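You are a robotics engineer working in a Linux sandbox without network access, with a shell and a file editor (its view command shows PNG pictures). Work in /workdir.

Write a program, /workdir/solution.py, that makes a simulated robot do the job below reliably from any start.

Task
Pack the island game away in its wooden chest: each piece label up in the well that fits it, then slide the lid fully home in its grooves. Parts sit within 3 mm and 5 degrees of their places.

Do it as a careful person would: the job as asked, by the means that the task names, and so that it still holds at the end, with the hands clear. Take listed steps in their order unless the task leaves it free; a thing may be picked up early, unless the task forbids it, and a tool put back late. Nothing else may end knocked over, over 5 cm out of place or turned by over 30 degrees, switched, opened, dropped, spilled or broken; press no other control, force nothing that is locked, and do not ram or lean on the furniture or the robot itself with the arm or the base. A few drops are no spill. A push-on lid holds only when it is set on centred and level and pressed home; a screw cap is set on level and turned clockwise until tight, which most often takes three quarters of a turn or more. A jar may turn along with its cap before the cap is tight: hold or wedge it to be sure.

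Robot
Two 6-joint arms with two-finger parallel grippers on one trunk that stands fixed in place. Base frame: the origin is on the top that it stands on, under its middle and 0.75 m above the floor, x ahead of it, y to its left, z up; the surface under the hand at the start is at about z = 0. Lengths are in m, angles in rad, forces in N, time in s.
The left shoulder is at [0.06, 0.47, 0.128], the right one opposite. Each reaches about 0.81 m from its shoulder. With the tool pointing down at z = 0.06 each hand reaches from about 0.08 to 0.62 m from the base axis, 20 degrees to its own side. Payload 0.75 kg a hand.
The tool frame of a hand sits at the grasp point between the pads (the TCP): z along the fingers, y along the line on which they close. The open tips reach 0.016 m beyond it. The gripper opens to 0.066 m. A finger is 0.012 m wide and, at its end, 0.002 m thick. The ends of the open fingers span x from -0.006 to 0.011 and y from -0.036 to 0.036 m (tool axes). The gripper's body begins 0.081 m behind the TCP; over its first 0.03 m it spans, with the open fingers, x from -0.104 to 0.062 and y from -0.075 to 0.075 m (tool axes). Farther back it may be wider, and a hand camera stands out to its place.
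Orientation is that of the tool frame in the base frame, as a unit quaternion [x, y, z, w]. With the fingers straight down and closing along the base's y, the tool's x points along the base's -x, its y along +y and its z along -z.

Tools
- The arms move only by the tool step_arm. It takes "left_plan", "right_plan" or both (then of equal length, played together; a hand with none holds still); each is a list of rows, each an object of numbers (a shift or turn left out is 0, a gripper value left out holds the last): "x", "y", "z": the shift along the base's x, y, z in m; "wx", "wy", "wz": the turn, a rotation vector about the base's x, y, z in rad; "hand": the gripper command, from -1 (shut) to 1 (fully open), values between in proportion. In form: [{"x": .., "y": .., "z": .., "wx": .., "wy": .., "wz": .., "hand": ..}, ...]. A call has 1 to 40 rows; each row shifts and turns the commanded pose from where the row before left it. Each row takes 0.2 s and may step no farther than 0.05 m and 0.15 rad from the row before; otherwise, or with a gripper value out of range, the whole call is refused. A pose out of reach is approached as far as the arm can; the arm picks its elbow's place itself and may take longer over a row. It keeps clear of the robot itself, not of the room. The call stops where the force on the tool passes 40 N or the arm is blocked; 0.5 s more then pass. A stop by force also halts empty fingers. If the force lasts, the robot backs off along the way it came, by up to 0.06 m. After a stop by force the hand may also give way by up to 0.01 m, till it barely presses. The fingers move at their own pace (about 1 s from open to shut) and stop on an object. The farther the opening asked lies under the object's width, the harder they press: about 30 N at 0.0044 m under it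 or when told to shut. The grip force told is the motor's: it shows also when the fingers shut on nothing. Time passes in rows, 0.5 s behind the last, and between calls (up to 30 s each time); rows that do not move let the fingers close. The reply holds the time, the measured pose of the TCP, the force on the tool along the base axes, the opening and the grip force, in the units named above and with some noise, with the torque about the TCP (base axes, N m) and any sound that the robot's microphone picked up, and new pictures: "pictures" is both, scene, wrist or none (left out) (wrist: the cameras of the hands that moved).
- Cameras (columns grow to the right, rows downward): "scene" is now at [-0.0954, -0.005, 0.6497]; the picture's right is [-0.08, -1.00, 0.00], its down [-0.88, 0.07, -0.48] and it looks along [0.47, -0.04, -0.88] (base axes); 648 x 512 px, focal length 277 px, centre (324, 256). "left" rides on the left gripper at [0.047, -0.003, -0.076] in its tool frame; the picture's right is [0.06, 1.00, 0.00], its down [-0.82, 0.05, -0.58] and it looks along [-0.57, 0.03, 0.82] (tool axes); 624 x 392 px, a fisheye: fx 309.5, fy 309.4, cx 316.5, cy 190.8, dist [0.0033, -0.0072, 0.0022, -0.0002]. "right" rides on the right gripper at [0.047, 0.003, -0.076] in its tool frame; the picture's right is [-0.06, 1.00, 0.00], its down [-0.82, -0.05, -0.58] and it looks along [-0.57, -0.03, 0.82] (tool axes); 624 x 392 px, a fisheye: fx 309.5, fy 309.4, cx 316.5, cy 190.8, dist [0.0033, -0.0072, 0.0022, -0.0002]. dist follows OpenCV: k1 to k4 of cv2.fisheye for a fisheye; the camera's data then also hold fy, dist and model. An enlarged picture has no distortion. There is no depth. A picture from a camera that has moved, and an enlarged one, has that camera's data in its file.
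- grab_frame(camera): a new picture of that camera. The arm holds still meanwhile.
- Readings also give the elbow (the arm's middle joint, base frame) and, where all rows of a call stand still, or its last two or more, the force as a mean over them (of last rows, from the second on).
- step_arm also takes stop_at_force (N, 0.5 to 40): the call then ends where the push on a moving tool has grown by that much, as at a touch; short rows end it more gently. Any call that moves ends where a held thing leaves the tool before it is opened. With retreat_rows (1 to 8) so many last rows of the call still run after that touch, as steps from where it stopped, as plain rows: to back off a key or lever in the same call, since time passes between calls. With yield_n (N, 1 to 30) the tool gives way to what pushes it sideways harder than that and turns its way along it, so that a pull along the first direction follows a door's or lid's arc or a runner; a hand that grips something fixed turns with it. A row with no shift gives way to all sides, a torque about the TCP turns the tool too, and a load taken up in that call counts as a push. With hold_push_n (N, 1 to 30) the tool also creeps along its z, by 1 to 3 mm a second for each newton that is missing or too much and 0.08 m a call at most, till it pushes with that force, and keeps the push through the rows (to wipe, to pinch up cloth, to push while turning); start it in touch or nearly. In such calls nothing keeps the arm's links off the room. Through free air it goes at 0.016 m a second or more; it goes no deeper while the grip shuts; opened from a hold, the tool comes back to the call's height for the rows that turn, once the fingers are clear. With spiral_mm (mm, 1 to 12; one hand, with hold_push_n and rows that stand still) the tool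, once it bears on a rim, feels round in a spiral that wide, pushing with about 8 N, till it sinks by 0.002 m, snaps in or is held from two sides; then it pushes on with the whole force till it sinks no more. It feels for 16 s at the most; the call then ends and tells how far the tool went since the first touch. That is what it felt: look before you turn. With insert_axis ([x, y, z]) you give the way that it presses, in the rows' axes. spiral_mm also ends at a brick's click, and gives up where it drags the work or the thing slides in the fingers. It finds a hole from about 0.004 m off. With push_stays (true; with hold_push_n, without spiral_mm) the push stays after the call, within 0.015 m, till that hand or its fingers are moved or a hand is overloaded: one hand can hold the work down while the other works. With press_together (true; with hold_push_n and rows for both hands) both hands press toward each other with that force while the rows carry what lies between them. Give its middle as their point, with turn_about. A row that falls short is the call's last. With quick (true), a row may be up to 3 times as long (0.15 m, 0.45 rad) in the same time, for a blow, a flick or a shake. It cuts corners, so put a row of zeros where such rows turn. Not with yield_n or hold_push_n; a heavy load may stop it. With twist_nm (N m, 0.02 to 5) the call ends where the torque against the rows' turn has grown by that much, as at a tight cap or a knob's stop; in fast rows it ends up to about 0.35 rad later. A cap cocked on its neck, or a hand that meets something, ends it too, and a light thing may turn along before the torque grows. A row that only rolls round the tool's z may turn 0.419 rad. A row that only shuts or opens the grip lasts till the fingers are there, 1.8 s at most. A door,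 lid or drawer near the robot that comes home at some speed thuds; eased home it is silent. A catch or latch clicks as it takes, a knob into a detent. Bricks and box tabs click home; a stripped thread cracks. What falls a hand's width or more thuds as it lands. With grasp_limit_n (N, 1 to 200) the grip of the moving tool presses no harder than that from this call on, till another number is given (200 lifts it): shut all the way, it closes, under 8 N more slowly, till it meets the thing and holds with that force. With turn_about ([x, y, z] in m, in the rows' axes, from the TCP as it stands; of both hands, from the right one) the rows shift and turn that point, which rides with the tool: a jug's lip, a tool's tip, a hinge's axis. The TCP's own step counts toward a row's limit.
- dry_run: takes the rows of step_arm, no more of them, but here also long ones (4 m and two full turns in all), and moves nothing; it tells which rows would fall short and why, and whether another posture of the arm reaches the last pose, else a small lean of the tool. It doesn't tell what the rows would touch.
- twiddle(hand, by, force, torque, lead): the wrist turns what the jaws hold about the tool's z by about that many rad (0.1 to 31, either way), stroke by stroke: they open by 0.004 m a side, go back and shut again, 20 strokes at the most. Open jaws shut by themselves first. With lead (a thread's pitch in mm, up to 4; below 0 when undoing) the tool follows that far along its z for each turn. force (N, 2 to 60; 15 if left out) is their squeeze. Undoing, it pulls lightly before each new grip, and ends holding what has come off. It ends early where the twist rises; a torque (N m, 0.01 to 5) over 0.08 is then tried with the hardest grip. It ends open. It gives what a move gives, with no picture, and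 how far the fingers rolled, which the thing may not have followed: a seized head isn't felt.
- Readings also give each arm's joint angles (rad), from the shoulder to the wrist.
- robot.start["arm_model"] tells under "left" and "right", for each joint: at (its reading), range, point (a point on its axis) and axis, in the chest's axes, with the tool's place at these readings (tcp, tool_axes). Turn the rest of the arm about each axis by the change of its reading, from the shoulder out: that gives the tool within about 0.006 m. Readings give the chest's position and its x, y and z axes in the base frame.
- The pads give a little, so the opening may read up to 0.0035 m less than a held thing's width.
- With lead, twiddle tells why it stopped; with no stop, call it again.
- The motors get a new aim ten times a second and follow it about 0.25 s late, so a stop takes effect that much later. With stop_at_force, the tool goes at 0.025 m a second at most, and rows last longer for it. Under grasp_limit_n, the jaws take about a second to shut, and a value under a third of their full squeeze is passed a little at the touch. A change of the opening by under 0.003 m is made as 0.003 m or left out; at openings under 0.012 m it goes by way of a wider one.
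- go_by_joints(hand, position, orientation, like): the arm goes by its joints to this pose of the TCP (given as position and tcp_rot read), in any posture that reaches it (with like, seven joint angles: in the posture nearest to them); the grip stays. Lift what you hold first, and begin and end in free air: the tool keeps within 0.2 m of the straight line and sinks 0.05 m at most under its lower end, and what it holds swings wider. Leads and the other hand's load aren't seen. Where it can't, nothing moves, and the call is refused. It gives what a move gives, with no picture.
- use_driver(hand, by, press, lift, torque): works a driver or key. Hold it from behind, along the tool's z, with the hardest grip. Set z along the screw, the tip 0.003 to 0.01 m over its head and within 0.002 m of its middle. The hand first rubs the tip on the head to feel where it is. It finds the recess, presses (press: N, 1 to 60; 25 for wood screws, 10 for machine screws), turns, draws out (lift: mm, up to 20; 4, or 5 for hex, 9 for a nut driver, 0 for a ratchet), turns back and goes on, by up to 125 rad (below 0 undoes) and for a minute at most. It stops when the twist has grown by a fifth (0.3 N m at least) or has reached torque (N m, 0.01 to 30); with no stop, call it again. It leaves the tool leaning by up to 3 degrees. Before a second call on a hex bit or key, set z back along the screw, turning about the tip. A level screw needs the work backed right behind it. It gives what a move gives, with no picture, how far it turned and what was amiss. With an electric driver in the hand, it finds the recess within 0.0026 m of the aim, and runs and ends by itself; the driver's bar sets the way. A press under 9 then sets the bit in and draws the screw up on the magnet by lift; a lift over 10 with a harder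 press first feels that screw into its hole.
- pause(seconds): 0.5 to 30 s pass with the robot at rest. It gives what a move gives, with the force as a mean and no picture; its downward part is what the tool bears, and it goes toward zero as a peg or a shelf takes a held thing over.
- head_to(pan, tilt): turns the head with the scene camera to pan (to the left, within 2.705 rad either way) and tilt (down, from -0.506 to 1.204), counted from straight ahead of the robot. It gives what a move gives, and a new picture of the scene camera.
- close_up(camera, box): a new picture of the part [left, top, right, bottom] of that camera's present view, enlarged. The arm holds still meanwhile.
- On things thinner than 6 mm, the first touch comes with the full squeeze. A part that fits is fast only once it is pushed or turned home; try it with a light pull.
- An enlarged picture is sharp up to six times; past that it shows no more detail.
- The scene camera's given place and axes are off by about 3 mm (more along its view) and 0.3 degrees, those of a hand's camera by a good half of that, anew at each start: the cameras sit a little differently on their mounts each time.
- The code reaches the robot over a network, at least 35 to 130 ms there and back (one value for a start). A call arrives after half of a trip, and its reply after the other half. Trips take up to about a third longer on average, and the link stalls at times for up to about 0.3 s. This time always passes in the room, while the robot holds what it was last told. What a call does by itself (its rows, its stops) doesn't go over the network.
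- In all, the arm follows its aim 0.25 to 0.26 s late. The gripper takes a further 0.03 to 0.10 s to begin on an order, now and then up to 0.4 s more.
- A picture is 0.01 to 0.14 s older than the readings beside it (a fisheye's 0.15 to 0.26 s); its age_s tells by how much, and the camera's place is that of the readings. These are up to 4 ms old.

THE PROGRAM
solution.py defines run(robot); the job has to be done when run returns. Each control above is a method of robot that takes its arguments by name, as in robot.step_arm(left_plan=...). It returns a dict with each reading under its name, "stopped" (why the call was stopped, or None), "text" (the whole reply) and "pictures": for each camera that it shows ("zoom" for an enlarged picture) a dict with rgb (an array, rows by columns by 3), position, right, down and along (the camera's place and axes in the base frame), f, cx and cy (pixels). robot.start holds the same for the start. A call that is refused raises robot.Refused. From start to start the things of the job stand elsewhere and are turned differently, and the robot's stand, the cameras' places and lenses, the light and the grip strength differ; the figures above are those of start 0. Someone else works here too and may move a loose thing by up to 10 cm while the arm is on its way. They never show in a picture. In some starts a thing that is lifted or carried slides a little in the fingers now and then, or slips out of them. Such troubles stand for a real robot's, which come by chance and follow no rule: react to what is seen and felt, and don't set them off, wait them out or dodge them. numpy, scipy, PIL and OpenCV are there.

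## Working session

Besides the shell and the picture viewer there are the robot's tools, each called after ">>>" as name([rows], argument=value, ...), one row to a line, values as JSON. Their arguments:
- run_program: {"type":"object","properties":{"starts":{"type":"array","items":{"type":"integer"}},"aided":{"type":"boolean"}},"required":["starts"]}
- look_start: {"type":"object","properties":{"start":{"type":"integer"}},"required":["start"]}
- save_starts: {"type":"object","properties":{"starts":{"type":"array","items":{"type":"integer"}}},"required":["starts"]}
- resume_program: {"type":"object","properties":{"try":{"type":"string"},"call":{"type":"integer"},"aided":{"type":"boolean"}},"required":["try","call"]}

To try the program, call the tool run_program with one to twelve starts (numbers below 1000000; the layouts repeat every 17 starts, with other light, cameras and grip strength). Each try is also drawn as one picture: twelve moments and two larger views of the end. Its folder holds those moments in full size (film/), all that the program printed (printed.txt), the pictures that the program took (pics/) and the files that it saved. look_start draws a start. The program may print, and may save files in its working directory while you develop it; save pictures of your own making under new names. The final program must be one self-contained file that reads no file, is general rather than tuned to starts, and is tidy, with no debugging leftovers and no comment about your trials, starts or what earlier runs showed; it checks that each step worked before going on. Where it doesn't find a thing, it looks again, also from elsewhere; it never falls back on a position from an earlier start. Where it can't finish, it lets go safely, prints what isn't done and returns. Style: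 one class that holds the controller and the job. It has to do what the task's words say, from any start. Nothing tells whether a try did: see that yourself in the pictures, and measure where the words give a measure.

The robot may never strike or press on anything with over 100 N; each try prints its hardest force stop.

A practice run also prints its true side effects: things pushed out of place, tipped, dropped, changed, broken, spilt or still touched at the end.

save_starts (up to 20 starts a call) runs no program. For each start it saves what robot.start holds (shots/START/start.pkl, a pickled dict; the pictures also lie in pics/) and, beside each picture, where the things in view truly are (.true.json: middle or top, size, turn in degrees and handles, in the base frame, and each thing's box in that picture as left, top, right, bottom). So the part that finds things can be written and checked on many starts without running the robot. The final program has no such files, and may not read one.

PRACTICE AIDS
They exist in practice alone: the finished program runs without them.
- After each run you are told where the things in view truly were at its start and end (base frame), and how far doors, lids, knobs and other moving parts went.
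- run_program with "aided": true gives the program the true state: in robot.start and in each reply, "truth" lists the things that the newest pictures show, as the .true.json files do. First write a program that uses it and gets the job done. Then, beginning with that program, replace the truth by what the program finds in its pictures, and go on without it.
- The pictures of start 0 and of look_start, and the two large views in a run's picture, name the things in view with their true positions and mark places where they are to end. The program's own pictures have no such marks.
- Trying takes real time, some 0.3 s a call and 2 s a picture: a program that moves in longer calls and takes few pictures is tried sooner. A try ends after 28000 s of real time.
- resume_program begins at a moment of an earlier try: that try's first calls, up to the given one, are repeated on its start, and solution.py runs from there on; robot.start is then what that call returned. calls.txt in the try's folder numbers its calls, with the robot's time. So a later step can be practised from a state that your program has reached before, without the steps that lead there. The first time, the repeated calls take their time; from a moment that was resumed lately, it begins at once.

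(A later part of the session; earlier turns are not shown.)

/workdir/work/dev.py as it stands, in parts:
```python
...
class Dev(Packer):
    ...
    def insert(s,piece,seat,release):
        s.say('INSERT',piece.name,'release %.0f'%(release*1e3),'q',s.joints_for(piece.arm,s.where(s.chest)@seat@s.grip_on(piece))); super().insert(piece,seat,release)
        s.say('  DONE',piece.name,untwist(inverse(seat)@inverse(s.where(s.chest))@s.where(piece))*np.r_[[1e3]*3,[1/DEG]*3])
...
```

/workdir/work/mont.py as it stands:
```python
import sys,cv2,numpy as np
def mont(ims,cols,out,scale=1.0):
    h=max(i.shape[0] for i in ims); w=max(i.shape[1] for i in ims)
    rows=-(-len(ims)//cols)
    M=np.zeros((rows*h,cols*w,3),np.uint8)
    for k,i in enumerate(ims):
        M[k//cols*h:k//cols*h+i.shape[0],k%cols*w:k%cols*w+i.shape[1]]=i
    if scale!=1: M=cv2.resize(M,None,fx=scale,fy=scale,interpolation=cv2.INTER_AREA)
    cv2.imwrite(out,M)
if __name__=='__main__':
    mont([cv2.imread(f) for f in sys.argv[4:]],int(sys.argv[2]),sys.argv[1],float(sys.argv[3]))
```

```bash
cd /workdir && cut -c1-190 runs/014_start0/dev.txt | tail -n +12; echo; grep -v "see " runs/014_start9/dev.txt | cut -c1-190
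```

```text
#10 t34 PICK lid right lean 0 w 20 cost 0.1 onward 0.0 q [ 0.3  0.3  1.9 -0.1  1.  -0.1]
#11 t39   see right lid  OK sup 0.86 con 0.62 n76 surp 1 inn [-5.1  4.2  3.4] [-0.4 -0.4 -0.4] vs truth [ 8.1  1.9 -0.6] tilt 0
#12 t41   see right lid  OK sup 0.79 con 0.64 n72 surp 4 inn [ 0.8 -0.8  1. ] [ 0.3  0.  -0.1] vs truth [ 8.3  1.5 -0.5] tilt 0
#14 t44   held gap 19.4 force 29.6 grip err [ 1.6  1.3  0.6 -0.4 -0.2  0.1]
#15 t48   see right lid held OK sup 0.76 con 0.63 n50 surp 0 inn [0.2 1.4 0.4] [ 0.1 -0.3 -0. ] vs truth [ 8.3  2.7 -0.4] tilt 1
#16 t54   see left chest  OK sup 0.89 con 0.46 n246 surp 1 inn [-7.3  4.7 -4.4] [ 1.   0.8 -3. ] vs truth [ 9.1  2.4 -0. ] tilt 0
#16 t54   see left lid held OK sup 0.83 con 0.16 n137 surp 0 inn [ 1.5 -0.4  0.5] [0.1 0.  0. ] vs truth [ 8.9  2.7 -0.2] tilt 1
#18 t57   see left chest  OK sup 0.89 con 0.48 n248 surp 1 inn [-0.3  0.  -0.2] [-0.  0. -0.] vs truth [ 8.8  2.7 -0. ] tilt 0
#18 t57   see left lid held OK sup 0.93 con 0.21 n124 surp 2 inn [-0.5 -0.1 -0.5] [0.  0.1 0. ] vs truth [ 9.1  2.9 -0. ] tilt 0
#18 t57   thread depth -20.2 off 5.6 e [20.2  1.7  7.2  0.3  0.5 -0.6] F [0.2 0.2 0.2]
#19 t58   thread depth -17.9 off 2.4 e [17.9 -2.5  1.1 -0.4 -0.1 -0.1] F [-1.2 -1.3 -0.1]
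#20 t59   thread depth -12.3 off 2.0 e [12.3 -1.4  1.  -0.4 -0.1  0. ] F [-1.9 -2.  -1.4]
#22 t60   see left chest  OK sup 0.90 con 0.46 n249 surp 0 inn [0.1 0.1 0.1] [-0.  0. -0.] vs truth [ 9.   2.7 -0. ] tilt 0
#22 t60   see left lid held OK sup 0.94 con 0.23 n119 surp 1 inn [ 0.2 -0.3  0.3] [0.2 0.  0.1] vs truth [9.  1.8 0. ] tilt 0
#22 t60   thread depth -7.4 off 1.6 e [ 7.4 -1.4  1.3 -0.2 -0.1 -0.1] F [-2.5 -2.3 -0.4]
#23 t62   thread depth -4.0 off 1.3 e [ 4.   0.1  1.1 -0.2 -0.  -0.1] F [-2.7 -2.6 -2.1]
#24 t62   thread depth -3.7 off 1.2 e [ 3.7  0.3  1.2 -0.2 -0.  -0.1] F [-2.3 -2.4 -1.1]
#26 t63   see left chest  OK sup 0.90 con 0.46 n248 surp 1 inn [ 0.3 -0.1 -0. ] [-0.  -0.  -0.1] vs truth [ 9.   2.6 -0. ] tilt 0
#26 t63   see left lid held OK sup 0.94 con 0.24 n120 surp 0 inn [ 0.1 -0.4  0.1] [ 0. -0. -0.] vs truth [8.6 2.  0. ] tilt 0
#26 t63   thread depth -4.1 off 1.2 e [ 4.1  0.   1.3 -0.3 -0.  -0.1] F [-1.9 -0.4 -2.1]
#27 t65   thread depth -4.5 off 1.1 e [ 4.5 -0.2  1.3 -0.1 -0.   0.3] F [ 0.2  1.2 -0.9]
#28 t66   thread depth -4.7 off 1.6 e [ 4.7 -0.9  1.  -0.3 -0.3  0.3] F [-1.  -1.5 -1.8]
#30 t66   see left chest  OK sup 0.91 con 0.48 n248 surp 1 inn [-0.3 -0.1 -0.1] [-0.1  0.  -0. ] vs truth [ 8.7  2.5 -0. ] tilt 0
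#30 t66   see left lid held OK sup 0.94 con 0.25 n120 surp 1 inn [-0.2 -0.2  0.3] [-0.   0.1  0. ] vs truth [ 8.7  2.  -0.8] tilt 0
#30 t66   thread depth -4.1 off 1.0 e [ 4.1  0.7  1.4 -0.1 -0.1 -0.2] F [ 1.  -0.8 -2.1]
#31 t68   thread depth -2.0 off 0.3 e [ 2.  -0.4  2.1 -0.1 -0.  -0.2] F [-1.8 -1.9 -1.7]
#32 t69   thread depth 2.8 off 3.5 e [-2.8  0.2  5.2  0.3  0.1 -0.1] F [-3.  -2.5 -2.9]
#34 t70   see left chest  OK sup 0.90 con 0.49 n248 surp 1 inn [ 0.4 -0.1  0. ] [-0.  -0.   0.1] vs truth [ 9.   2.5 -0. ] tilt 0
#34 t70   see left lid held OK sup 0.95 con 0.28 n119 surp 3 inn [-0.2 -0.4  0.2] [-0.4  0.4 -0. ] vs truth [ 8.6  2.1 -0.2] tilt 1
#34 t70   thread depth 2.9 off 4.0 e [-2.9  0.2  5.6  0.5  0.2 -0.1] F [-1.8 -1.1 -0.7]
#35 t71   thread depth 3.0 off 4.2 e [-3.   1.   5.6  0.5  0.4  0.3] F [-0.6 -0.4  1. ]
#36 t72   thread depth 1.5 off 3.1 e [-1.5  1.7  4.5  0.4  0.3  0.2] F [-0.1  0.2 -0.1]
#38 t73   see left chest  OK sup 0.90 con 0.49 n249 surp 1 inn [0.3 0.1 0.1] [-0.   0.   0.2] vs truth [ 9.2  2.7 -0. ] tilt 0
#38 t73   see left lid held OK sup 0.94 con 0.25 n121 surp 5 inn [ 0.2 -0.5  0.4] [-0.7  0.2  0. ] vs truth [ 8.7  1.8 -1. ] tilt 1
#38 t73   thread depth -0.5 off 1.3 e [ 0.5  1.5  2.8  0.2  0.2 -0.2] F [-0.6  0.4  0.3]
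#39 t75   thread depth -2.4 off 2.4 e [ 2.4 -0.2  0.1 -0.3 -0.  -0.3] F [0.9 1.5 0.8]
#40 t76   thread depth -5.2 off 5.0 e [ 5.2 -1.6 -2.  -0.5 -0.3 -0.3] F [ 1.9  1.2 -1.4]
#42 t76   see left chest  OK sup 0.89 con 0.48 n250 surp 1 inn [ 0.1  0.2 -0.2] [0.  0.  0.1] vs truth [ 9.1  3.  -0. ] tilt 0
#42 t76   see left lid held OK sup 0.95 con 0.24 n120 surp 3 inn [ 0.1 -0.3 -0.2] [-0.6  0.2 -0. ] vs truth [ 7.8  1.7 -1. ] tilt 2
#42 t76   thread depth -7.0 off 6.0 e [ 7.  -2.4 -2.8 -0.6 -0.6  0.2] F [ 0.1  1.  -1.5]
#43 t78   thread depth -7.5 off 6.1 e [ 7.5 -2.7 -2.8 -0.6 -0.7  0.3] F [-0.6 -0.2 -2.1]
#44 t79   thread depth -6.6 off 4.3 e [ 6.6 -0.9 -1.6 -0.4 -0.5  0.3] F [-1.5 -1.2 -2.3]
#46 t80   see left chest  OK sup 0.89 con 0.49 n250 surp 0 inn [-0.1 -0.1 -0.1] [ 0.  -0.   0.1] vs truth [ 9.1  3.  -0. ] tilt 0
#46 t80   see left lid held OK sup 0.95 con 0.24 n121 surp 4 inn [-0.4 -0.5 -0.3] [-0.6  0.2 -0.1] vs truth [ 7.6  2.1 -0.9] tilt 1
#46 t80   thread depth -4.4 off 1.6 e [ 4.4  0.4  0.9 -0.2 -0.3  0.2] F [-1.8 -1.1 -2.6]
#47 t81   thread depth -3.8 off 1.2 e [ 3.8  1.1  1.8 -0.3 -0.1 -0.1] F [ 2.3  1.9 -2.1]
#48 t82   thread depth -2.0 off 0.9 e [ 2.   1.2  2.4 -0.1  0.2 -0.2] F [ 0.7  0.9 -2.2]
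#50 t83   see left chest  OK sup 0.87 con 0.49 n250 surp 0 inn [-0.1 -0.   0.1] [0.  0.  0.1] vs truth [ 9.1  2.9 -0. ] tilt 0
#50 t83   see left lid held OK sup 0.95 con 0.27 n119 surp 6 inn [ 0.1 -0.4  0.7] [-0.6  0.2 -0. ] vs truth [ 8.5  1.3 -1.5] tilt 1
#50 t83   thread depth 0.7 off 0.7 e [-0.7 -1.1  2.1 -0.   0.1 -0.1] F [-0.6  0.1 -2.3]
#51 t84   thread depth 3.7 off 4.1 e [-3.7  0.5  5.7  0.3  0.3 -0.1] F [-2.7 -3.9 -3.3]
#52 t85   thread depth 7.0 off 5.2 e [-7.   0.5  5.9  0.5  0.4 -0.2] F [-2.6 -2.  -1.3]
#54 t86   see left chest  OK sup 0.91 con 0.45 n233 surp 0 inn [ 0.1 -0.1 -0.2] [ 0.  -0.   0.1] vs truth [ 9.  3. -0.] tilt 0
#54 t86   see left lid held OK sup 0.95 con 0.27 n117 surp 18 inn [-0.4 -0.8  0.1] [-1.5  0.2 -0.3] vs truth [ 7.3  1.4 -0.5] tilt 2
#54 t86   thread depth 10.5 off 1.2 e [-10.5   0.7   1.3   0.3  -1.4  -0.3] F [-3.1 -2.9 -1.4]
#55 t88   thread depth 12.9 off 0.3 e [-12.9   0.3   0.4  -0.1  -1.1  -0.4] F [-3.2 -3.1 -1. ]
#56 t88   thread depth 18.3 off 1.4 e [-18.3   0.9   0.9   0.4  -0.2  -0.2] F [-1.9 -2.5 -0.9]
#58 t89   see left chest  OK sup 0.89 con 0.45 n232 surp 0 inn [ 0.1  0.  -0.2] [ 0.  -0.   0.1] vs truth [ 9.1  3.1 -0. ] tilt 0
#58 t89   see left lid held OK sup 0.95 con 0.31 n115 surp 1 inn [ 0.4 -0.2  0. ] [-0.1  0.2  0.1] vs truth [ 8.   1.3 -0.9] tilt 0
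#58 t89   thread depth 20.6 off 0.5 e [-20.6  -0.6   0.6   0.    0.   -0.1] F [-2.5 -3.  -0.2]
#59 t91   thread depth 23.7 off 0.2 e [-23.7  -0.    0.4   0.    0.2   0.2] F [-2.2 -3.5 -2.2]
#60 t92   thread depth 26.9 off 0.9 e [-26.9  -0.2   1.2   0.    0.2   0.2] F [-2.6 -3.5 -1.7]
#62 t93   see left chest  OK sup 0.88 con 0.40 n231 surp 0 inn [ 0.  -0.1 -0.2] [0. 0. 0.] vs truth [ 9.2  3.1 -0. ] tilt 0
#62 t93   see left lid held OK sup 0.95 con 0.31 n113 surp 0 inn [0.1 0.2 0.1] [0.  0.  0.1] vs truth [ 8.2  1.6 -0.3] tilt 0
#66 t100   see head chest  OK sup 0.93 con 0.51 n345 surp 3 inn [-1.1 -0.3  3.9] [-0.1 -0.1  0.7] vs truth [8.4 3.  0. ] tilt 0
#66 t100   see head lid held OK sup 0.95 con 0.65 n99 surp 2 inn [-0.2  0.4  1.4] [-0.4 -0.3  1. ] vs truth [ 9.6  2.  -1.7] tilt 1
#66 t100   slide e [-73.1   3.5  -0.6   0.1  -0.6  -0.1] F [-2.1 -3.1 -2.6] helper [-1.9  1.1  0.6]
#68 t103   see head chest  OK sup 0.90 con 0.49 n278 surp 1 inn [-1.6 -0.1  2. ] [-0.1 -0.2 -0.3] vs truth [8.9 3.1 0. ] tilt 0
#68 t103   see head lid held OK sup 0.95 con 0.67 n98 surp 1 inn [-0.4  0.5  1. ] [ 0.2 -0.4 -0. ] vs truth [ 9.2  2.  -1.6] tilt 0
#68 t103   slide e [-112.4   -0.    -0.5   -0.    -0.1   -0.1] F [-1.8 -4.4 -5.1] helper [-1.3  3.   0.6]
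#70 t106   see head chest  OK sup 0.82 con 0.42 n204 surp 0 inn [-0.7 -0.   1.2] [-0.  -0.2  0. ] vs truth [7.8 3.1 0. ] tilt 0
#70 t106   see head lid held OK sup 0.95 con 0.69 n96 surp 1 inn [-0.6  0.8  1.1] [ 0.3 -0.2  0.1] vs truth [ 9.3  2.  -1.8] tilt 0
#70 t106   slide e [-153.4    1.1   -0.9    0.2   -0.3    0.2] F [-2.  -4.9 -4.5] helper [-1.2  2.8  0.2]
#72 t108   see head chest  OK sup 0.72 con 0.35 n144 surp 5 inn [-3.5 -0.1  2.9] [-0.  -0.1  0. ] vs truth [9.1 3.9 0. ] tilt 0
#72 t108   see head lid held OK sup 0.95 con 0.69 n92 surp 1 inn [-0.   0.3  0.9] [-0.1 -0.5  0. ] vs truth [ 9.   2.9 -2. ] tilt 0
#72 t108   slide e [-194.6   -0.6   -0.2   -0.     0.2    0. ] F [-1.5 -5.3 -4.5] helper [-1.3  0.9  1.4]
#74 t111   see head chest  OK sup 0.81 con 0.42 n108 surp 6 inn [-0.6  1.6  3. ] [ 0.  -0.1  0.2] vs truth [7.4 2.4 0.1] tilt 0
#74 t111   see head lid held OK sup 0.95 con 0.69 n91 surp 2 inn [-0.8  0.7  1.2] [ 0.8 -0.   0.3] vs truth [ 8.8  2.4 -2.2] tilt 0
#74 t111   slide e [-222.4    2.7   -2.     0.2   -0.6   -0.1] F [ -4.9 -13.6  -1.2] helper [-0.6  7.6  0.8]
#76 t112   see head chest  OK sup 0.79 con 0.41 n108 surp 14 inn [0.1 2.4 2.6] [-0.  -0.1  0.2] vs truth [7.7 3.7 0.4] tilt 0
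#76 t112   see head lid held OK sup 0.95 con 0.69 n91 surp 2 inn [-0.2  0.6  0.8] [0.6 0.1 0.4] vs truth [ 8.3  2.9 -2. ] tilt 0
#76 t112   slide e [-221.6    2.4   -2.     0.3   -0.5   -0.3] F [ -3.4 -17.   -1.5] helper [-1.1 10.2  1.5]
#78 t116   see right lid  OK sup 0.84 con 0.61 n58 surp 17 inn [  5.2 -10.2   0.3] [-1.  -0.1  0.4] vs truth [ 8.1  4.1 -0.6] tilt 0
#82 t131   see head chest  OK sup 0.91 con 0.53 n122 surp 3 inn [-1.2 -1.3  2.1] [0.1 0.1 0. ] vs truth [7.3 4.4 0.6] tilt 0
#82 t131   see head lid  OK sup 0.91 con 0.69 n158 surp 2 inn [-0.2 -0.1 -1.5] [-0.  -0.2 -0.5] vs truth [ 7.9  4.1 -0.2] tilt 0
>> final [-221.1    1.    -0.5    0.2   -0.     0.3]
>> calls 82 real 155 s

#0 t0 SURVEY ['chest', 'lid', 'ship box', 'pawn box', 'coin tin', 'map tile box', 'dice cup', 'tide card box', 'sand timer']
#10 t36 PICK lid left lean -0 w 20 cost 0.1 onward 0.0 q [-0.5 -0.1  2.5  0.   0.8 -0.4]
#15 t47   held gap 19.2 force 28.9 grip err [ 0.6 -1.  -0.6  0.1 -0.  -0.2]
#19 t60   thread depth -18.8 off 2.6 e [18.8 -0.2  4.7  0.1  0.5  0.2] F [1.1 0.1 0.2]
#20 t62   thread depth -15.5 off 5.4 e [15.5  3.6 -2.   0.4 -0.3 -0.1] F [-2.6  2.6 -0.5]
#21 t62   thread depth -11.8 off 3.0 e [11.8  1.  -0.1  0.5 -0.3 -0.2] F [-2.9  2.8 -1.8]
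#23 t63   thread depth -6.9 off 1.7 e [ 6.9  1.4  1.2  0.3 -0.1 -0.1] F [-3.6  3.5 -1.6]
#24 t65   thread depth -3.4 off 1.3 e [ 3.4 -0.8  1.3  0.2 -0.2  0.1] F [-2.9  1.7 -1.5]
#25 t66   thread depth -3.4 off 0.8 e [ 3.4 -0.5  1.7  0.2 -0.1  0.1] F [-0.6  1.8 -2. ]
#27 t66   thread depth -2.4 off 0.6 e [ 2.4 -0.3  1.9  0.1 -0.1  0. ] F [-0.5  0.4 -1.9]
#28 t68   thread depth 0.3 off 0.9 e [-0.3  0.3  3.   0.   0.  -0.1] F [-2.9  1.5 -1.8]
#29 t69   thread depth 4.8 off 1.7 e [-4.8 -0.   3.1 -0.3 -0.1 -0.1] F [-1.9  3.3 -1.5]
#31 t70   thread depth 7.7 off 0.6 e [-7.7  0.5  1.5 -0.1 -0.1 -0.1] F [-2.6  2.8 -1.2]
#32 t71   thread depth 10.6 off 1.4 e [-10.6  -1.1   1.9  -0.    0.2   0. ] F [-2.6  3.8 -2.4]
#33 t72   thread depth 13.7 off 0.9 e [-13.7   0.8   0.9   0.1   0.1  -0.1] F [-3.2  2.1 -0.8]
#35 t73   thread depth 18.0 off 1.3 e [-18.   -0.6   1.4  -0.1   0.2  -0.1] F [-3.   2.4 -2.7]
#36 t74   thread depth 20.6 off 0.4 e [-20.6   0.5   0.5   0.    0.2  -0.2] F [-3.   2.5 -1.9]
#37 t75   thread depth 25.1 off 0.7 e [-25.1  -0.6  -0.    0.2  -0.3   0.2] F [-2.3  2.5 -0.2]
#43 t84   slide e [-67.9  -3.8   1.3  -0.2  -0.   -0.2] F [-4.1  6.6 -3. ] helper [-3.  -4.3  1.3]
#45 t86   slide e [-108.2   -0.4   -0.5   -0.2   -0.2    0.1] F [-1.9  4.4 -3.3] helper [-1.9 -3.7  0.7]
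#47 t89   slide e [-148.2   -0.    -0.7   -0.1   -0.1   -0.1] F [-2.3  5.  -1.9] helper [-0.4 -4.1  0.9]
#49 t92   slide e [-189.9   -0.4    0.6   -0.     0.3   -0.4] F [-2.5  5.1 -2.9] helper [-2.2 -3.   0.1]
#51 t94   slide e [-222.4   -1.6   -2.    -0.2   -0.7    0.2] F [-5.2 13.2 -1.1] helper [-1.  -5.2  1. ]
#53 t96   slide e [-221.9   -1.    -2.2   -0.2   -0.6    0.1] F [-4.  13.6  2. ] helper [ 0.3 -9.1  0.3]
>> final [-221.7   -0.6   -1.    -0.    -0.3    0. ]
>> calls 59 real 131 s
```

View /workdir/runs/014_start0/film.png

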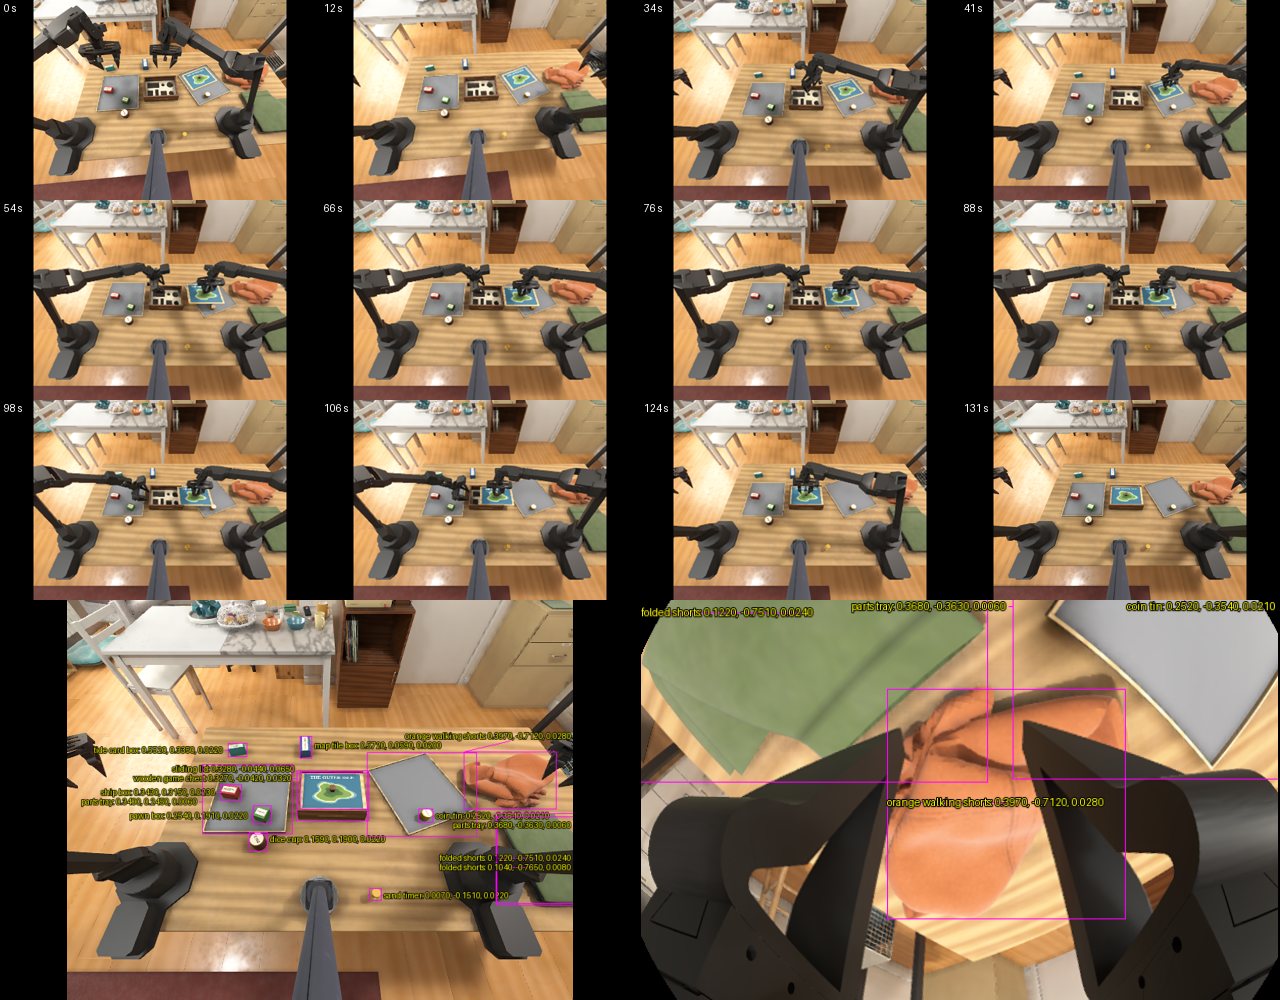

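```bash
cd /workdir && grep -n "PICK sand" runs/012_start2/dev.txt; awk '/PICK sand/{f=1} f' runs/012_start2/dev.txt | cut -c1-170 | head -70
```

```text
236:#169 t364 PICK sand timer right lean -0 w 24 cost 0.2 onward 0.0 q [ 0.1 -0.3  2.5  0.   0.9 -0.1]
269:#191 t402 PICK sand timer right lean 28 w 24 cost 3.6 onward 0.3 q [ 0.9  0.2  2.   0.4  0.5 -0.6]
275:#207 t424 PICK sand timer right lean 10 w 24 cost 1.2 onward 0.0 q [ 1.   0.3  1.8 -0.   0.9  0.3]
#169 t364 PICK sand timer right lean -0 w 24 cost 0.2 onward 0.0 q [ 0.1 -0.3  2.5  0.   0.9 -0.1]
#170 t369   see right sand timer  OK sup 0.78 con 0.55 n67 surp 1 inn [-2.4  1.1 -0.8] [ 0.3 -0.4 -0.1] vs truth [ 4.  -3.5 -3.7] tilt 0
#171 t371   see right sand timer  OK sup 0.72 con 0.53 n67 surp 5 inn [1.1 0.4 0.1] [ 0.2 -0.5 -0.1] vs truth [ 4.1 -3.8 -4.6] tilt 0
#174 t375   held gap 23.0 force 9.5 grip err [-0.2 -0.7  1.5  0.1 -0.  -0.2]
#174 t375 INSERT sand timer release 0 q [1.  0.4 1.6 0.  1.1 0. ]
#175 t381   see right sand timer held OK sup 0.85 con 0.54 n47 surp 3 inn [ 0.8 -1.7  2.4] [-0.4  0.3  0.2] vs truth [ 5.8  0.5 -7.6] tilt 1
#175 t381   see right chest  OK sup 0.86 con 0.43 n147 surp 1 inn [ 3.8 -2.7 -4.3] [-0.6  0.1  0.1] vs truth [0.8 0.9 0.3] tilt 0
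#176 t384   see right sand timer held OK sup 0.85 con 0.54 n47 surp 0 inn [ 0.1 -0.   0.1] [-0.  0.  0.] vs truth [ 1.8  2.7 -4.2] tilt 0
#176 t384   see right chest  OK sup 0.79 con 0.38 n113 surp 0 inn [-0.  -0.1 -0.5] [-0.3  0.2  0. ] vs truth [1.  1.  0.4] tilt 0
#176 t384   misfit off 1.06 h 23.8 tilt 0.2 xy -0.97 0.43 yaw -0.00 F [0.  1.4 0.7]
#177 t385   misfit off 0.62 h 20.7 tilt 0.2 xy -0.07 0.61 yaw -0.00 F [0.8 0.9 2.1]
#178 t386   misfit off 0.49 h 17.8 tilt 0.2 xy -0.17 0.46 yaw 0.00 F [ 1.4 -0.6  1.5]
#179 t387   see right sand timer held OK sup 0.80 con 0.53 n46 surp 35 inn [ 0.5 -0.2  1. ] [-0.3 -1.  -0. ] vs truth [ 2.3  2.2 -2.4] tilt 0
#179 t387   see right chest  OK sup 0.75 con 0.31 n101 surp 0 inn [-0.   0.1 -0.4] [-0.2  0.   0. ] vs truth [1.1 1.1 0.4] tilt 0
#179 t387   misfit off 0.37 h 15.4 tilt 1.3 xy 0.20 0.32 yaw -0.00 F [-0.1 -0.1  0.9]
#180 t388   misfit off 1.20 h 13.8 tilt 1.1 xy 1.18 0.19 yaw -0.00 F [0.2 0.2 0.9]
#181 t389   misfit off 2.37 h 11.1 tilt 0.6 xy 2.36 0.16 yaw 0.00 F [-2.  -1.7  0.2]
#182 t390   see right sand timer held OK sup 0.81 con 0.56 n27 surp 7 inn [-1.6 -1.   0.7] [-0.5  2.2  0. ] vs truth [ 2.3  2.2 -2.7] tilt 2
#182 t390   see right chest  OK sup 0.73 con 0.31 n99 surp 1 inn [0.1 0.2 0.3] [-0.1  0.   0. ] vs truth [1.2 1.4 0.4] tilt 0
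#182 t390   misfit off 2.00 h 10.8 tilt 0.4 xy 1.97 0.35 yaw 0.00 F [-0.6 -2.   4. ]
#183 t391   misfit off 0.92 h 10.4 tilt 0.3 xy 0.55 -0.73 yaw -0.00 F [-2.4 -2.4  5.9]
#184 t392   misfit off 0.90 h 10.3 tilt 0.3 xy 0.35 -0.83 yaw -0.00 F [-2.2 -3.8  4.7]
#185 t393   see right sand timer held OK sup 0.82 con 0.48 n28 surp 42 inn [-2.8 -1.2  0.2] [-2.2  4.8  0.2] vs truth [ 1.9  2.7 -2.8] tilt 6
#185 t393   see right chest  OK sup 0.69 con 0.31 n96 surp 0 inn [ 0.1 -0.   0. ] [-0.1  0.  -0. ] vs truth [1.3 1.4 0.4] tilt 0
#185 t393   misfit off 3.11 h 9.9 tilt 5.2 xy 2.27 -0.47 yaw 0.00 F [-2.8 -0.1  6.9]
#186 t394   misfit off 4.69 h 6.9 tilt 2.5 xy -2.06 -3.98 yaw 0.00 F [2.7 7.1 9.1]
#187 t395   see right sand timer held OK sup 0.68 con 0.43 n29 surp 94 inn [-1.2 -2.3 -0.4] [-6.7  4.2  0.4] vs truth [ 3.9  4.3 -4.7] tilt 14
#187 t395   see right chest  OK sup 0.75 con 0.37 n92 surp 2 inn [-0.4 -0.3  0.2] [-0.1  0.  -0. ] vs truth [1.1 1.3 0.4] tilt 0
#187 t395   misfit off 4.44 h 6.3 tilt 9.4 xy -1.57 -2.29 yaw 0.00 F [3.1 8.5 8.1]
#189 t400   see right chest  OK sup 0.90 con 0.43 n126 surp 1 inn [0.3 0.2 0.5] [-0. -0. -0.] vs truth [1.2 1.3 0.4] tilt 0
#189 t400   see right sand timer  OK sup 0.57 con 0.57 n48 surp 15 inn [4.7 4.5 0.1] [-10.7   5.3   0.1] vs truth [ 4.8  5.1 -6. ] tilt 24
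#189 t400   misfit off 8.64 h 0.0 tilt 11.8 xy -4.64 -4.54 yaw -0.00 F 
>> the sand timer doesn't sit down in its well
#191 t402 PICK sand timer right lean 28 w 24 cost 3.6 onward 0.3 q [ 0.9  0.2  2.   0.4  0.5 -0.6]
#192 t406   see right sand timer  OK sup 0.72 con 0.69 n48 surp 1 inn [-3.6 -1.9  1.1] [-5.5  5.8 -0.6] vs truth [ 5.8  6.4 -5.9] tilt 24
#193 t408   see right sand timer  OK sup 0.72 con 0.66 n48 surp 2 inn [-0.1  0.7  0.6] [ 0.2 -0.1 -1.2] vs truth [ 5.9  6.5 -5.8] tilt 24
>> missed the sand timer
#199 t416 SURVEY ['sand timer']
#207 t424   see head sand timer  OK sup 0.81 con 0.68 n48 surp 0 inn [-0.7 -1.7 -0.3] [ 0.  0. -0.] vs truth [ 2.4  0.9 -3.6] tilt 0
#207 t424 PICK sand timer right lean 10 w 24 cost 1.2 onward 0.0 q [ 1.   0.3  1.8 -0.   0.9  0.3]
#208 t434   see right sand timer  OK sup 0.66 con 0.69 n48 surp 1 inn [1.7 1.5 0.1] [-0.   0.4 -0.3] vs truth [ 3.1  1.3 -3.7] tilt 0
#209 t436   see right sand timer  OK sup 0.85 con 0.69 n48 surp 0 inn [-0.6 -0.5  1.3] [-0.4  0.6 -0.3] vs truth [ 3.3  2.1 -2.6] tilt 0
#211 t439   held gap 23.0 force 10.0 grip err [ 2.2  1.3  0.7 -0.1 -0.1  0. ]
#211 t439 INSERT sand timer release 0 q [1.  0.3 1.8 0.  0.9 0. ]
#212 t442   see right sand timer held OK sup 0.77 con 0.54 n51 surp 7 inn [ 2.4  3.2 -1.6] [ 3.1 -3.   0. ] vs truth [ 5.3  3.7 -3.5] tilt 1
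#212 t442   see right chest  OK sup 0.53 con 0.27 n156 surp 27 inn [ 9.8  3.5 -7.8] [-0.3  0.7  0.8] vs truth [ 7.   4.3 -1. ] tilt 0
#213 t445   see right sand timer held OK sup 0.80 con 0.57 n50 surp 72 inn [-1.3 -0.5  0.1] [-0.8  1.6  0. ] vs truth [2.4 4.3 2.3] tilt 3
#213 t445   see right chest  OK sup 0.84 con 0.41 n101 surp 87 inn [-4.9 -3.1  5.6] [ 0.2 -0.9  0.3] vs truth [2.2 1.7 1.7] tilt 0
#213 t445   misfit off 5.91 h 20.4 tilt 2.2 xy -5.32 -2.20 yaw 0.00 F [0.4 0.  1.1]
#214 t446   misfit off 2.79 h 12.8 tilt 1.9 xy -2.72 -0.03 yaw 0.00 F [1.  1.4 0.1]
#215 t447   misfit off 2.47 h 12.0 tilt 0.8 xy -2.44 0.38 yaw 0.00 F [3.3 3.7 3.5]
#216 t448   see right sand timer held OK sup 0.79 con 0.61 n29 surp 4 inn [0.8 0.7 0.1] [ 0.8 -1.3 -0. ] vs truth [ 2.7  4.5 -0. ] tilt 1
#216 t448   see right chest  OK sup 0.74 con 0.40 n100 surp 2 inn [-0.4 -0.1  1. ] [ 0.1 -0.5 -0. ] vs truth [1.7 1.6 2.1] tilt 0
#216 t448   misfit off 2.34 h 11.5 tilt 0.6 xy -2.28 0.54 yaw 0.00 F [3.7 3.  6.3]
#217 t449   misfit off 2.08 h 11.3 tilt 0.6 xy -1.98 0.63 yaw 0.00 F [3.9 2.5 3.3]
#218 t450   misfit off 0.84 h 9.8 tilt 0.4 xy 0.81 -0.24 yaw 0.00 F [4.8 5.  5.3]
#219 t451   see right sand timer held OK sup 0.85 con 0.62 n29 surp 5 inn [0.7 0.3 0.5] [ 1.  -1.3 -0. ] vs truth [2.3 3.6 0.2] tilt 1
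#219 t451   see right chest  OK sup 0.71 con 0.38 n98 surp 1 inn [-0.  -0.6  0.5] [-0.1 -0.3 -0.1] vs truth [1.6 1.3 2.2] tilt 0
#219 t451   misfit off 0.98 h 9.8 tilt 0.5 xy 0.92 -0.36 yaw -0.00 F [5.3 3.6 3.3]
#220 t452   misfit off 2.08 h 7.6 tilt 0.6 xy 2.00 0.57 yaw -0.00 F [2.1 2.2 1.4]
#221 t453   misfit off 2.30 h 6.9 tilt 0.5 xy 2.22 0.60 yaw -0.00 F [1.2 2.2 1. ]
#222 t454   see right sand timer held OK sup 0.85 con 0.64 n29 surp 20 inn [1.3 1.6 0.8] [ 2.9 -2.7 -0.1] vs truth [ 2.1  4.1 -0.2] tilt 4
#222 t454   see right chest  OK sup 0.78 con 0.40 n87 surp 1 inn [-0.1  0.1  0.2] [-0.  -0.3  0. ] vs truth [1.5 1.5 2.2] tilt 0
#222 t454   misfit off 2.30 h 6.5 tilt 3.9 xy -0.00 -1.80 yaw -0.01 F [-0.1 -0.5  1.3]
#223 t455   misfit off 1.01 h 2.2 tilt 2.1 xy 0.34 -0.80 yaw -0.00 F [-1.7 -2.1  0.5]
#224 t456   misfit off 0.34 h -0.4 tilt 0.7 xy 0.31 -0.15 yaw -0.00 F [-1.  -1.6 -1.4]
#225 t457   see right sand timer held OK sup 0.79 con 0.61 n29 surp 1 inn [ 0.8  0.6 -0.1] [ 0.9 -0.9  0. ] vs truth [ 1.6  3.5 -0.2] tilt 1
#225 t457   see right chest  OK sup 0.78 con 0.34 n87 surp 1 inn [-0.2 -0.1  0.4] [ 0.1 -0.2  0. ] vs truth [1.3 1.5 2.2] tilt 0
#225 t457   misfit off 0.37 h -0.7 tilt 1.1 xy -0.18 -0.33 yaw -0.00 F [-2.  -1.  -0.8]
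#227 t460   see right chest  OK sup 0.90 con 0.40 n132 surp 1 inn [ 0.5 -0.1  0.3] [ 0.  -0.1 -0. ] vs truth [1.3 2.5 2.3] tilt 0
```

```bash
cd /workdir && grep -h "see.*sand timer" runs/012_start*/dev.txt | awk '{print $1,$4,$7,$8}' >/dev/null; for s in 0 1 3 4 5; do grep -h "see.*sand timer" runs/012_start$s/dev.txt | sed 's/inn.*vs/vs/' | cut -c1-120; echo; done; python3 - <<'E'
import cv2,sys
sys.path.insert(0,'work')
from mont import mont
ims=[]
for r,n in (('012_start2',170),('012_start2',171),('012_start2',175),('012_start2',179),('012_start2',189),('012_start2',209)):
    im=cv2.imread('runs/%s/v%03d.jpg'%(r,n)); ims.append(cv2.resize(im[40:260,210:430],None,fx=2,fy=2,interpolation=cv2.INTER_CUBIC))
mont(ims,3,'/tmp/m.png')
E
```

```text
#9 t13   see head sand timer  OK sup 0.84 con 0.46 n71 surp 0 vs truth [7.5 2.5 2. ] tilt 0
#161 t352   see right sand timer  OK sup 0.74 con 0.56 n68 surp 1 vs truth [9.2 3.1 1.5] tilt 0
#162 t354   see right sand timer  OK sup 0.75 con 0.58 n67 surp 3 vs truth [ 9.4  2.7 -0.2] tilt 0
#163 t355   see right sand timer  OK sup 0.73 con 0.57 n68 surp 1 vs truth [ 9.5  2.6 -0.3] tilt 0
#166 t364   see right sand timer held OK sup 0.85 con 0.54 n47 surp 1 vs truth [7.9 3.1 1.7] tilt 1
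#167 t367   see right sand timer held OK sup 0.83 con 0.49 n47 surp 2 vs truth [11.   2.9 -2.7] tilt 1
#170 t370   see right sand timer held OK sup 0.78 con 0.51 n27 surp 10 vs truth [11.4  3.5 -3.2] tilt 1
#173 t373   see right sand timer held OK sup 0.76 con 0.50 n28 surp 12 vs truth [11.5  3.8 -2.8] tilt 1
#176 t376   see right sand timer held OK sup 0.81 con 0.52 n27 surp 10 vs truth [10.8  3.  -2.6] tilt 0
#178 t379   see right sand timer held OK sup 0.81 con 0.51 n27 surp 6 vs truth [10.8  3.8 -2.7] tilt 0
#180 t382   see right sand timer  OK sup 0.83 con 0.69 n48 surp 0 vs truth [10.5  3.3 -1.5] tilt 0

#9 t12   see head sand timer  OK sup 0.81 con 0.41 n72 surp 0 vs truth [ 4.9 -2.5 -3.1] tilt 0
#170 t354   see right sand timer  OK sup 0.88 con 0.58 n68 surp 1 vs truth [ 5.9 -2.2 -3.9] tilt 0
#171 t356   see right sand timer  OK sup 0.89 con 0.60 n67 surp 3 vs truth [ 6.1 -2.3 -4.7] tilt 0
#174 t364   see right sand timer held OK sup 0.70 con 0.47 n49 surp 1 vs truth [ 6.7 -1.3 -7.4] tilt 1
#175 t367   see right sand timer held OK sup 0.79 con 0.44 n48 surp 48 vs truth [ 3.9  4.6 -3.6] tilt 1
#178 t370   see right sand timer held OK sup 0.75 con 0.43 n47 surp 5 vs truth [ 3.6  4.6 -4.2] tilt 1
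#181 t373   see right sand timer held OK sup 0.85 con 0.61 n28 surp 9 vs truth [ 4.1  3.7 -3.6] tilt 1
#184 t376   see right sand timer held OK sup 0.82 con 0.61 n28 surp 4 vs truth [ 3.8  3.8 -3.3] tilt 1
#187 t380   see right sand timer held OK sup 0.79 con 0.59 n28 surp 1 vs truth [ 3.4  4.5 -4. ] tilt 1
#189 t383   see right sand timer  OK sup 0.75 con 0.68 n48 surp 2 vs truth [ 3.8  3.6 -2.7] tilt 0

#9 t13   see head sand timer  OK sup 0.58 con 0.23 n72 surp 0 vs truth [ 0.8 -4.   2.5] tilt 0
#150 t324   see right sand timer  OK sup 0.81 con 0.45 n68 surp 0 vs truth [ 5.3 -1.6 -0. ] tilt 0
#151 t326   see right sand timer  OK sup 0.78 con 0.59 n68 surp 4 vs truth [ 5.5 -2.1 -1.2] tilt 0
#154 t336   see right sand timer held OK sup 0.62 con 0.60 n47 surp 0 vs truth [ 3.4  0.2 -7.6] tilt 1
#155 t339   see right sand timer held OK sup 0.85 con 0.49 n47 surp 2 vs truth [ 6.2  3.1 -4.3] tilt 0
#158 t342   see right sand timer held OK sup 0.69 con 0.43 n47 surp 34 vs truth [ 5.6  2.8 -3.6] tilt 0
#161 t345   see right sand timer held OK sup 0.84 con 0.67 n27 surp 10 vs truth [ 5.4  3.1 -3.1] tilt 0
#164 t348   see right sand timer held OK sup 0.81 con 0.65 n27 surp 7 vs truth [ 5.7  2.5 -3.1] tilt 2
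#167 t351   see right sand timer held OK sup 0.78 con 0.67 n27 surp 7 vs truth [ 4.9  2.9 -3.5] tilt 3
#169 t355   see right sand timer  OK sup 0.77 con 0.61 n48 surp 2 vs truth [ 5.3  2.4 -1.7] tilt 0

#9 t13   see head sand timer  OK sup 0.84 con 0.51 n51 surp 0 vs truth [-3.   3.2 -2.5] tilt 0
#240 t384   see right sand timer  OK sup 0.84 con 0.57 n68 surp 2 vs truth [-1.3  1.9 -1.6] tilt 0
#241 t385   see right sand timer  OK sup 0.88 con 0.58 n67 surp 2 vs truth [-1.2  1.5 -2.3] tilt 0
#244 t394   see right sand timer held OK sup 0.87 con 0.59 n48 surp 0 vs truth [ 0.7  0.5 -9.9] tilt 0
#245 t397   see right sand timer held OK sup 0.87 con 0.44 n48 surp 2 vs truth [-0.4  3.6 -2.5] tilt 1
#248 t400   see right sand timer held OK sup 0.83 con 0.47 n47 surp 2 vs truth [-0.5  4.2 -2.2] tilt 1
#251 t404   see right sand timer held OK sup 0.85 con 0.62 n28 surp 6 vs truth [-0.1  4.4 -3.2] tilt 1
#254 t407   see right sand timer held OK sup 0.85 con 0.62 n28 surp 6 vs truth [-0.3  4.4 -2.9] tilt 1
#257 t410   see right sand timer held OK sup 0.79 con 0.61 n28 surp 3 vs truth [-0.6  3.7 -2.6] tilt 1
#259 t412   see right sand timer held OK sup 0.76 con 0.62 n28 surp 3 vs truth [-0.8  3.5 -2.3] tilt 1
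#261 t416   see right sand timer  OK sup 0.77 con 0.68 n48 surp 0 vs truth [-0.7  3.6 -1.4] tilt 0

#9 t13   see head sand timer  OK sup 0.91 con 0.51 n71 surp 0 vs truth [1.3 1.2 2.1] tilt 0
#192 t416   see right sand timer  OK sup 0.88 con 0.59 n67 surp 1 vs truth [ 6.6 -2.2 -1.3] tilt 0
#193 t418   see right sand timer  OK sup 0.89 con 0.63 n68 surp 6 vs truth [ 6.9 -2.4 -3.1] tilt 0
#197 t428   see right sand timer held OK sup 0.70 con 0.52 n48 surp 4 vs truth [ 5.2 -0.  -2.7] tilt 1
#198 t430   see right sand timer held OK sup 0.80 con 0.46 n49 surp 31 vs truth [ 8.9 -1.5  4.7] tilt 2
#201 t434   see right sand timer held OK sup 0.79 con 0.61 n28 surp 7 vs truth [ 9.6 -1.4  4. ] tilt 1
#204 t437   see right sand timer held OK sup 0.73 con 0.61 n28 surp 3 vs truth [ 9.9 -1.7  3. ] tilt 1
#206 t440   see right sand timer  OK sup 0.83 con 0.68 n41 surp 5 vs truth [ 9.1 -2.1  3.3] tilt 0
```

View /tmp/m.png

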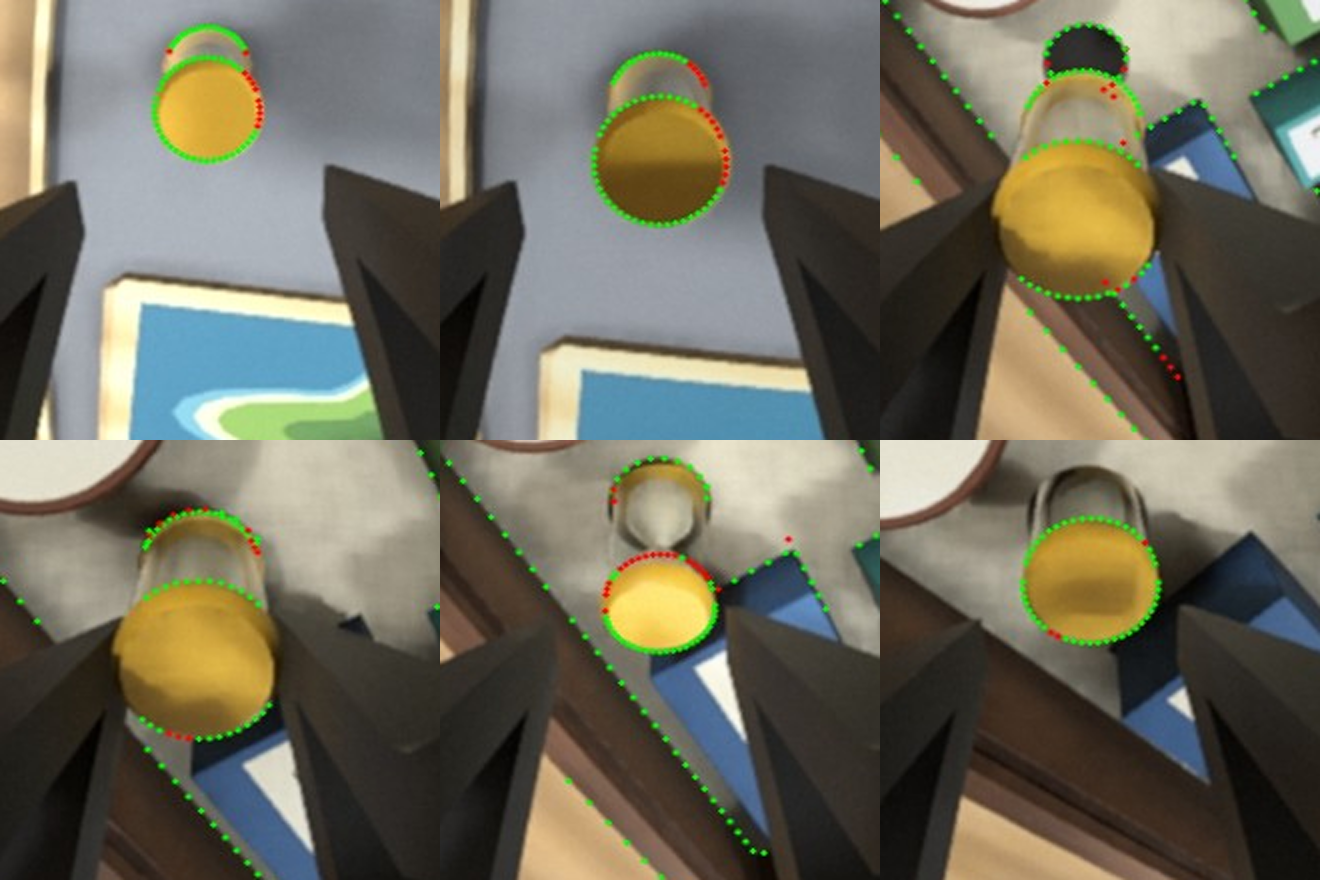

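```bash
cd /workdir && python3 work/mont.py /tmp/m.png 5 0.45 runs/004_start0/pics/0{09,12,14,18,20,24,27,31,33,38,43,49,54,59,64}_zoom.png
```

```text
(no output)
```

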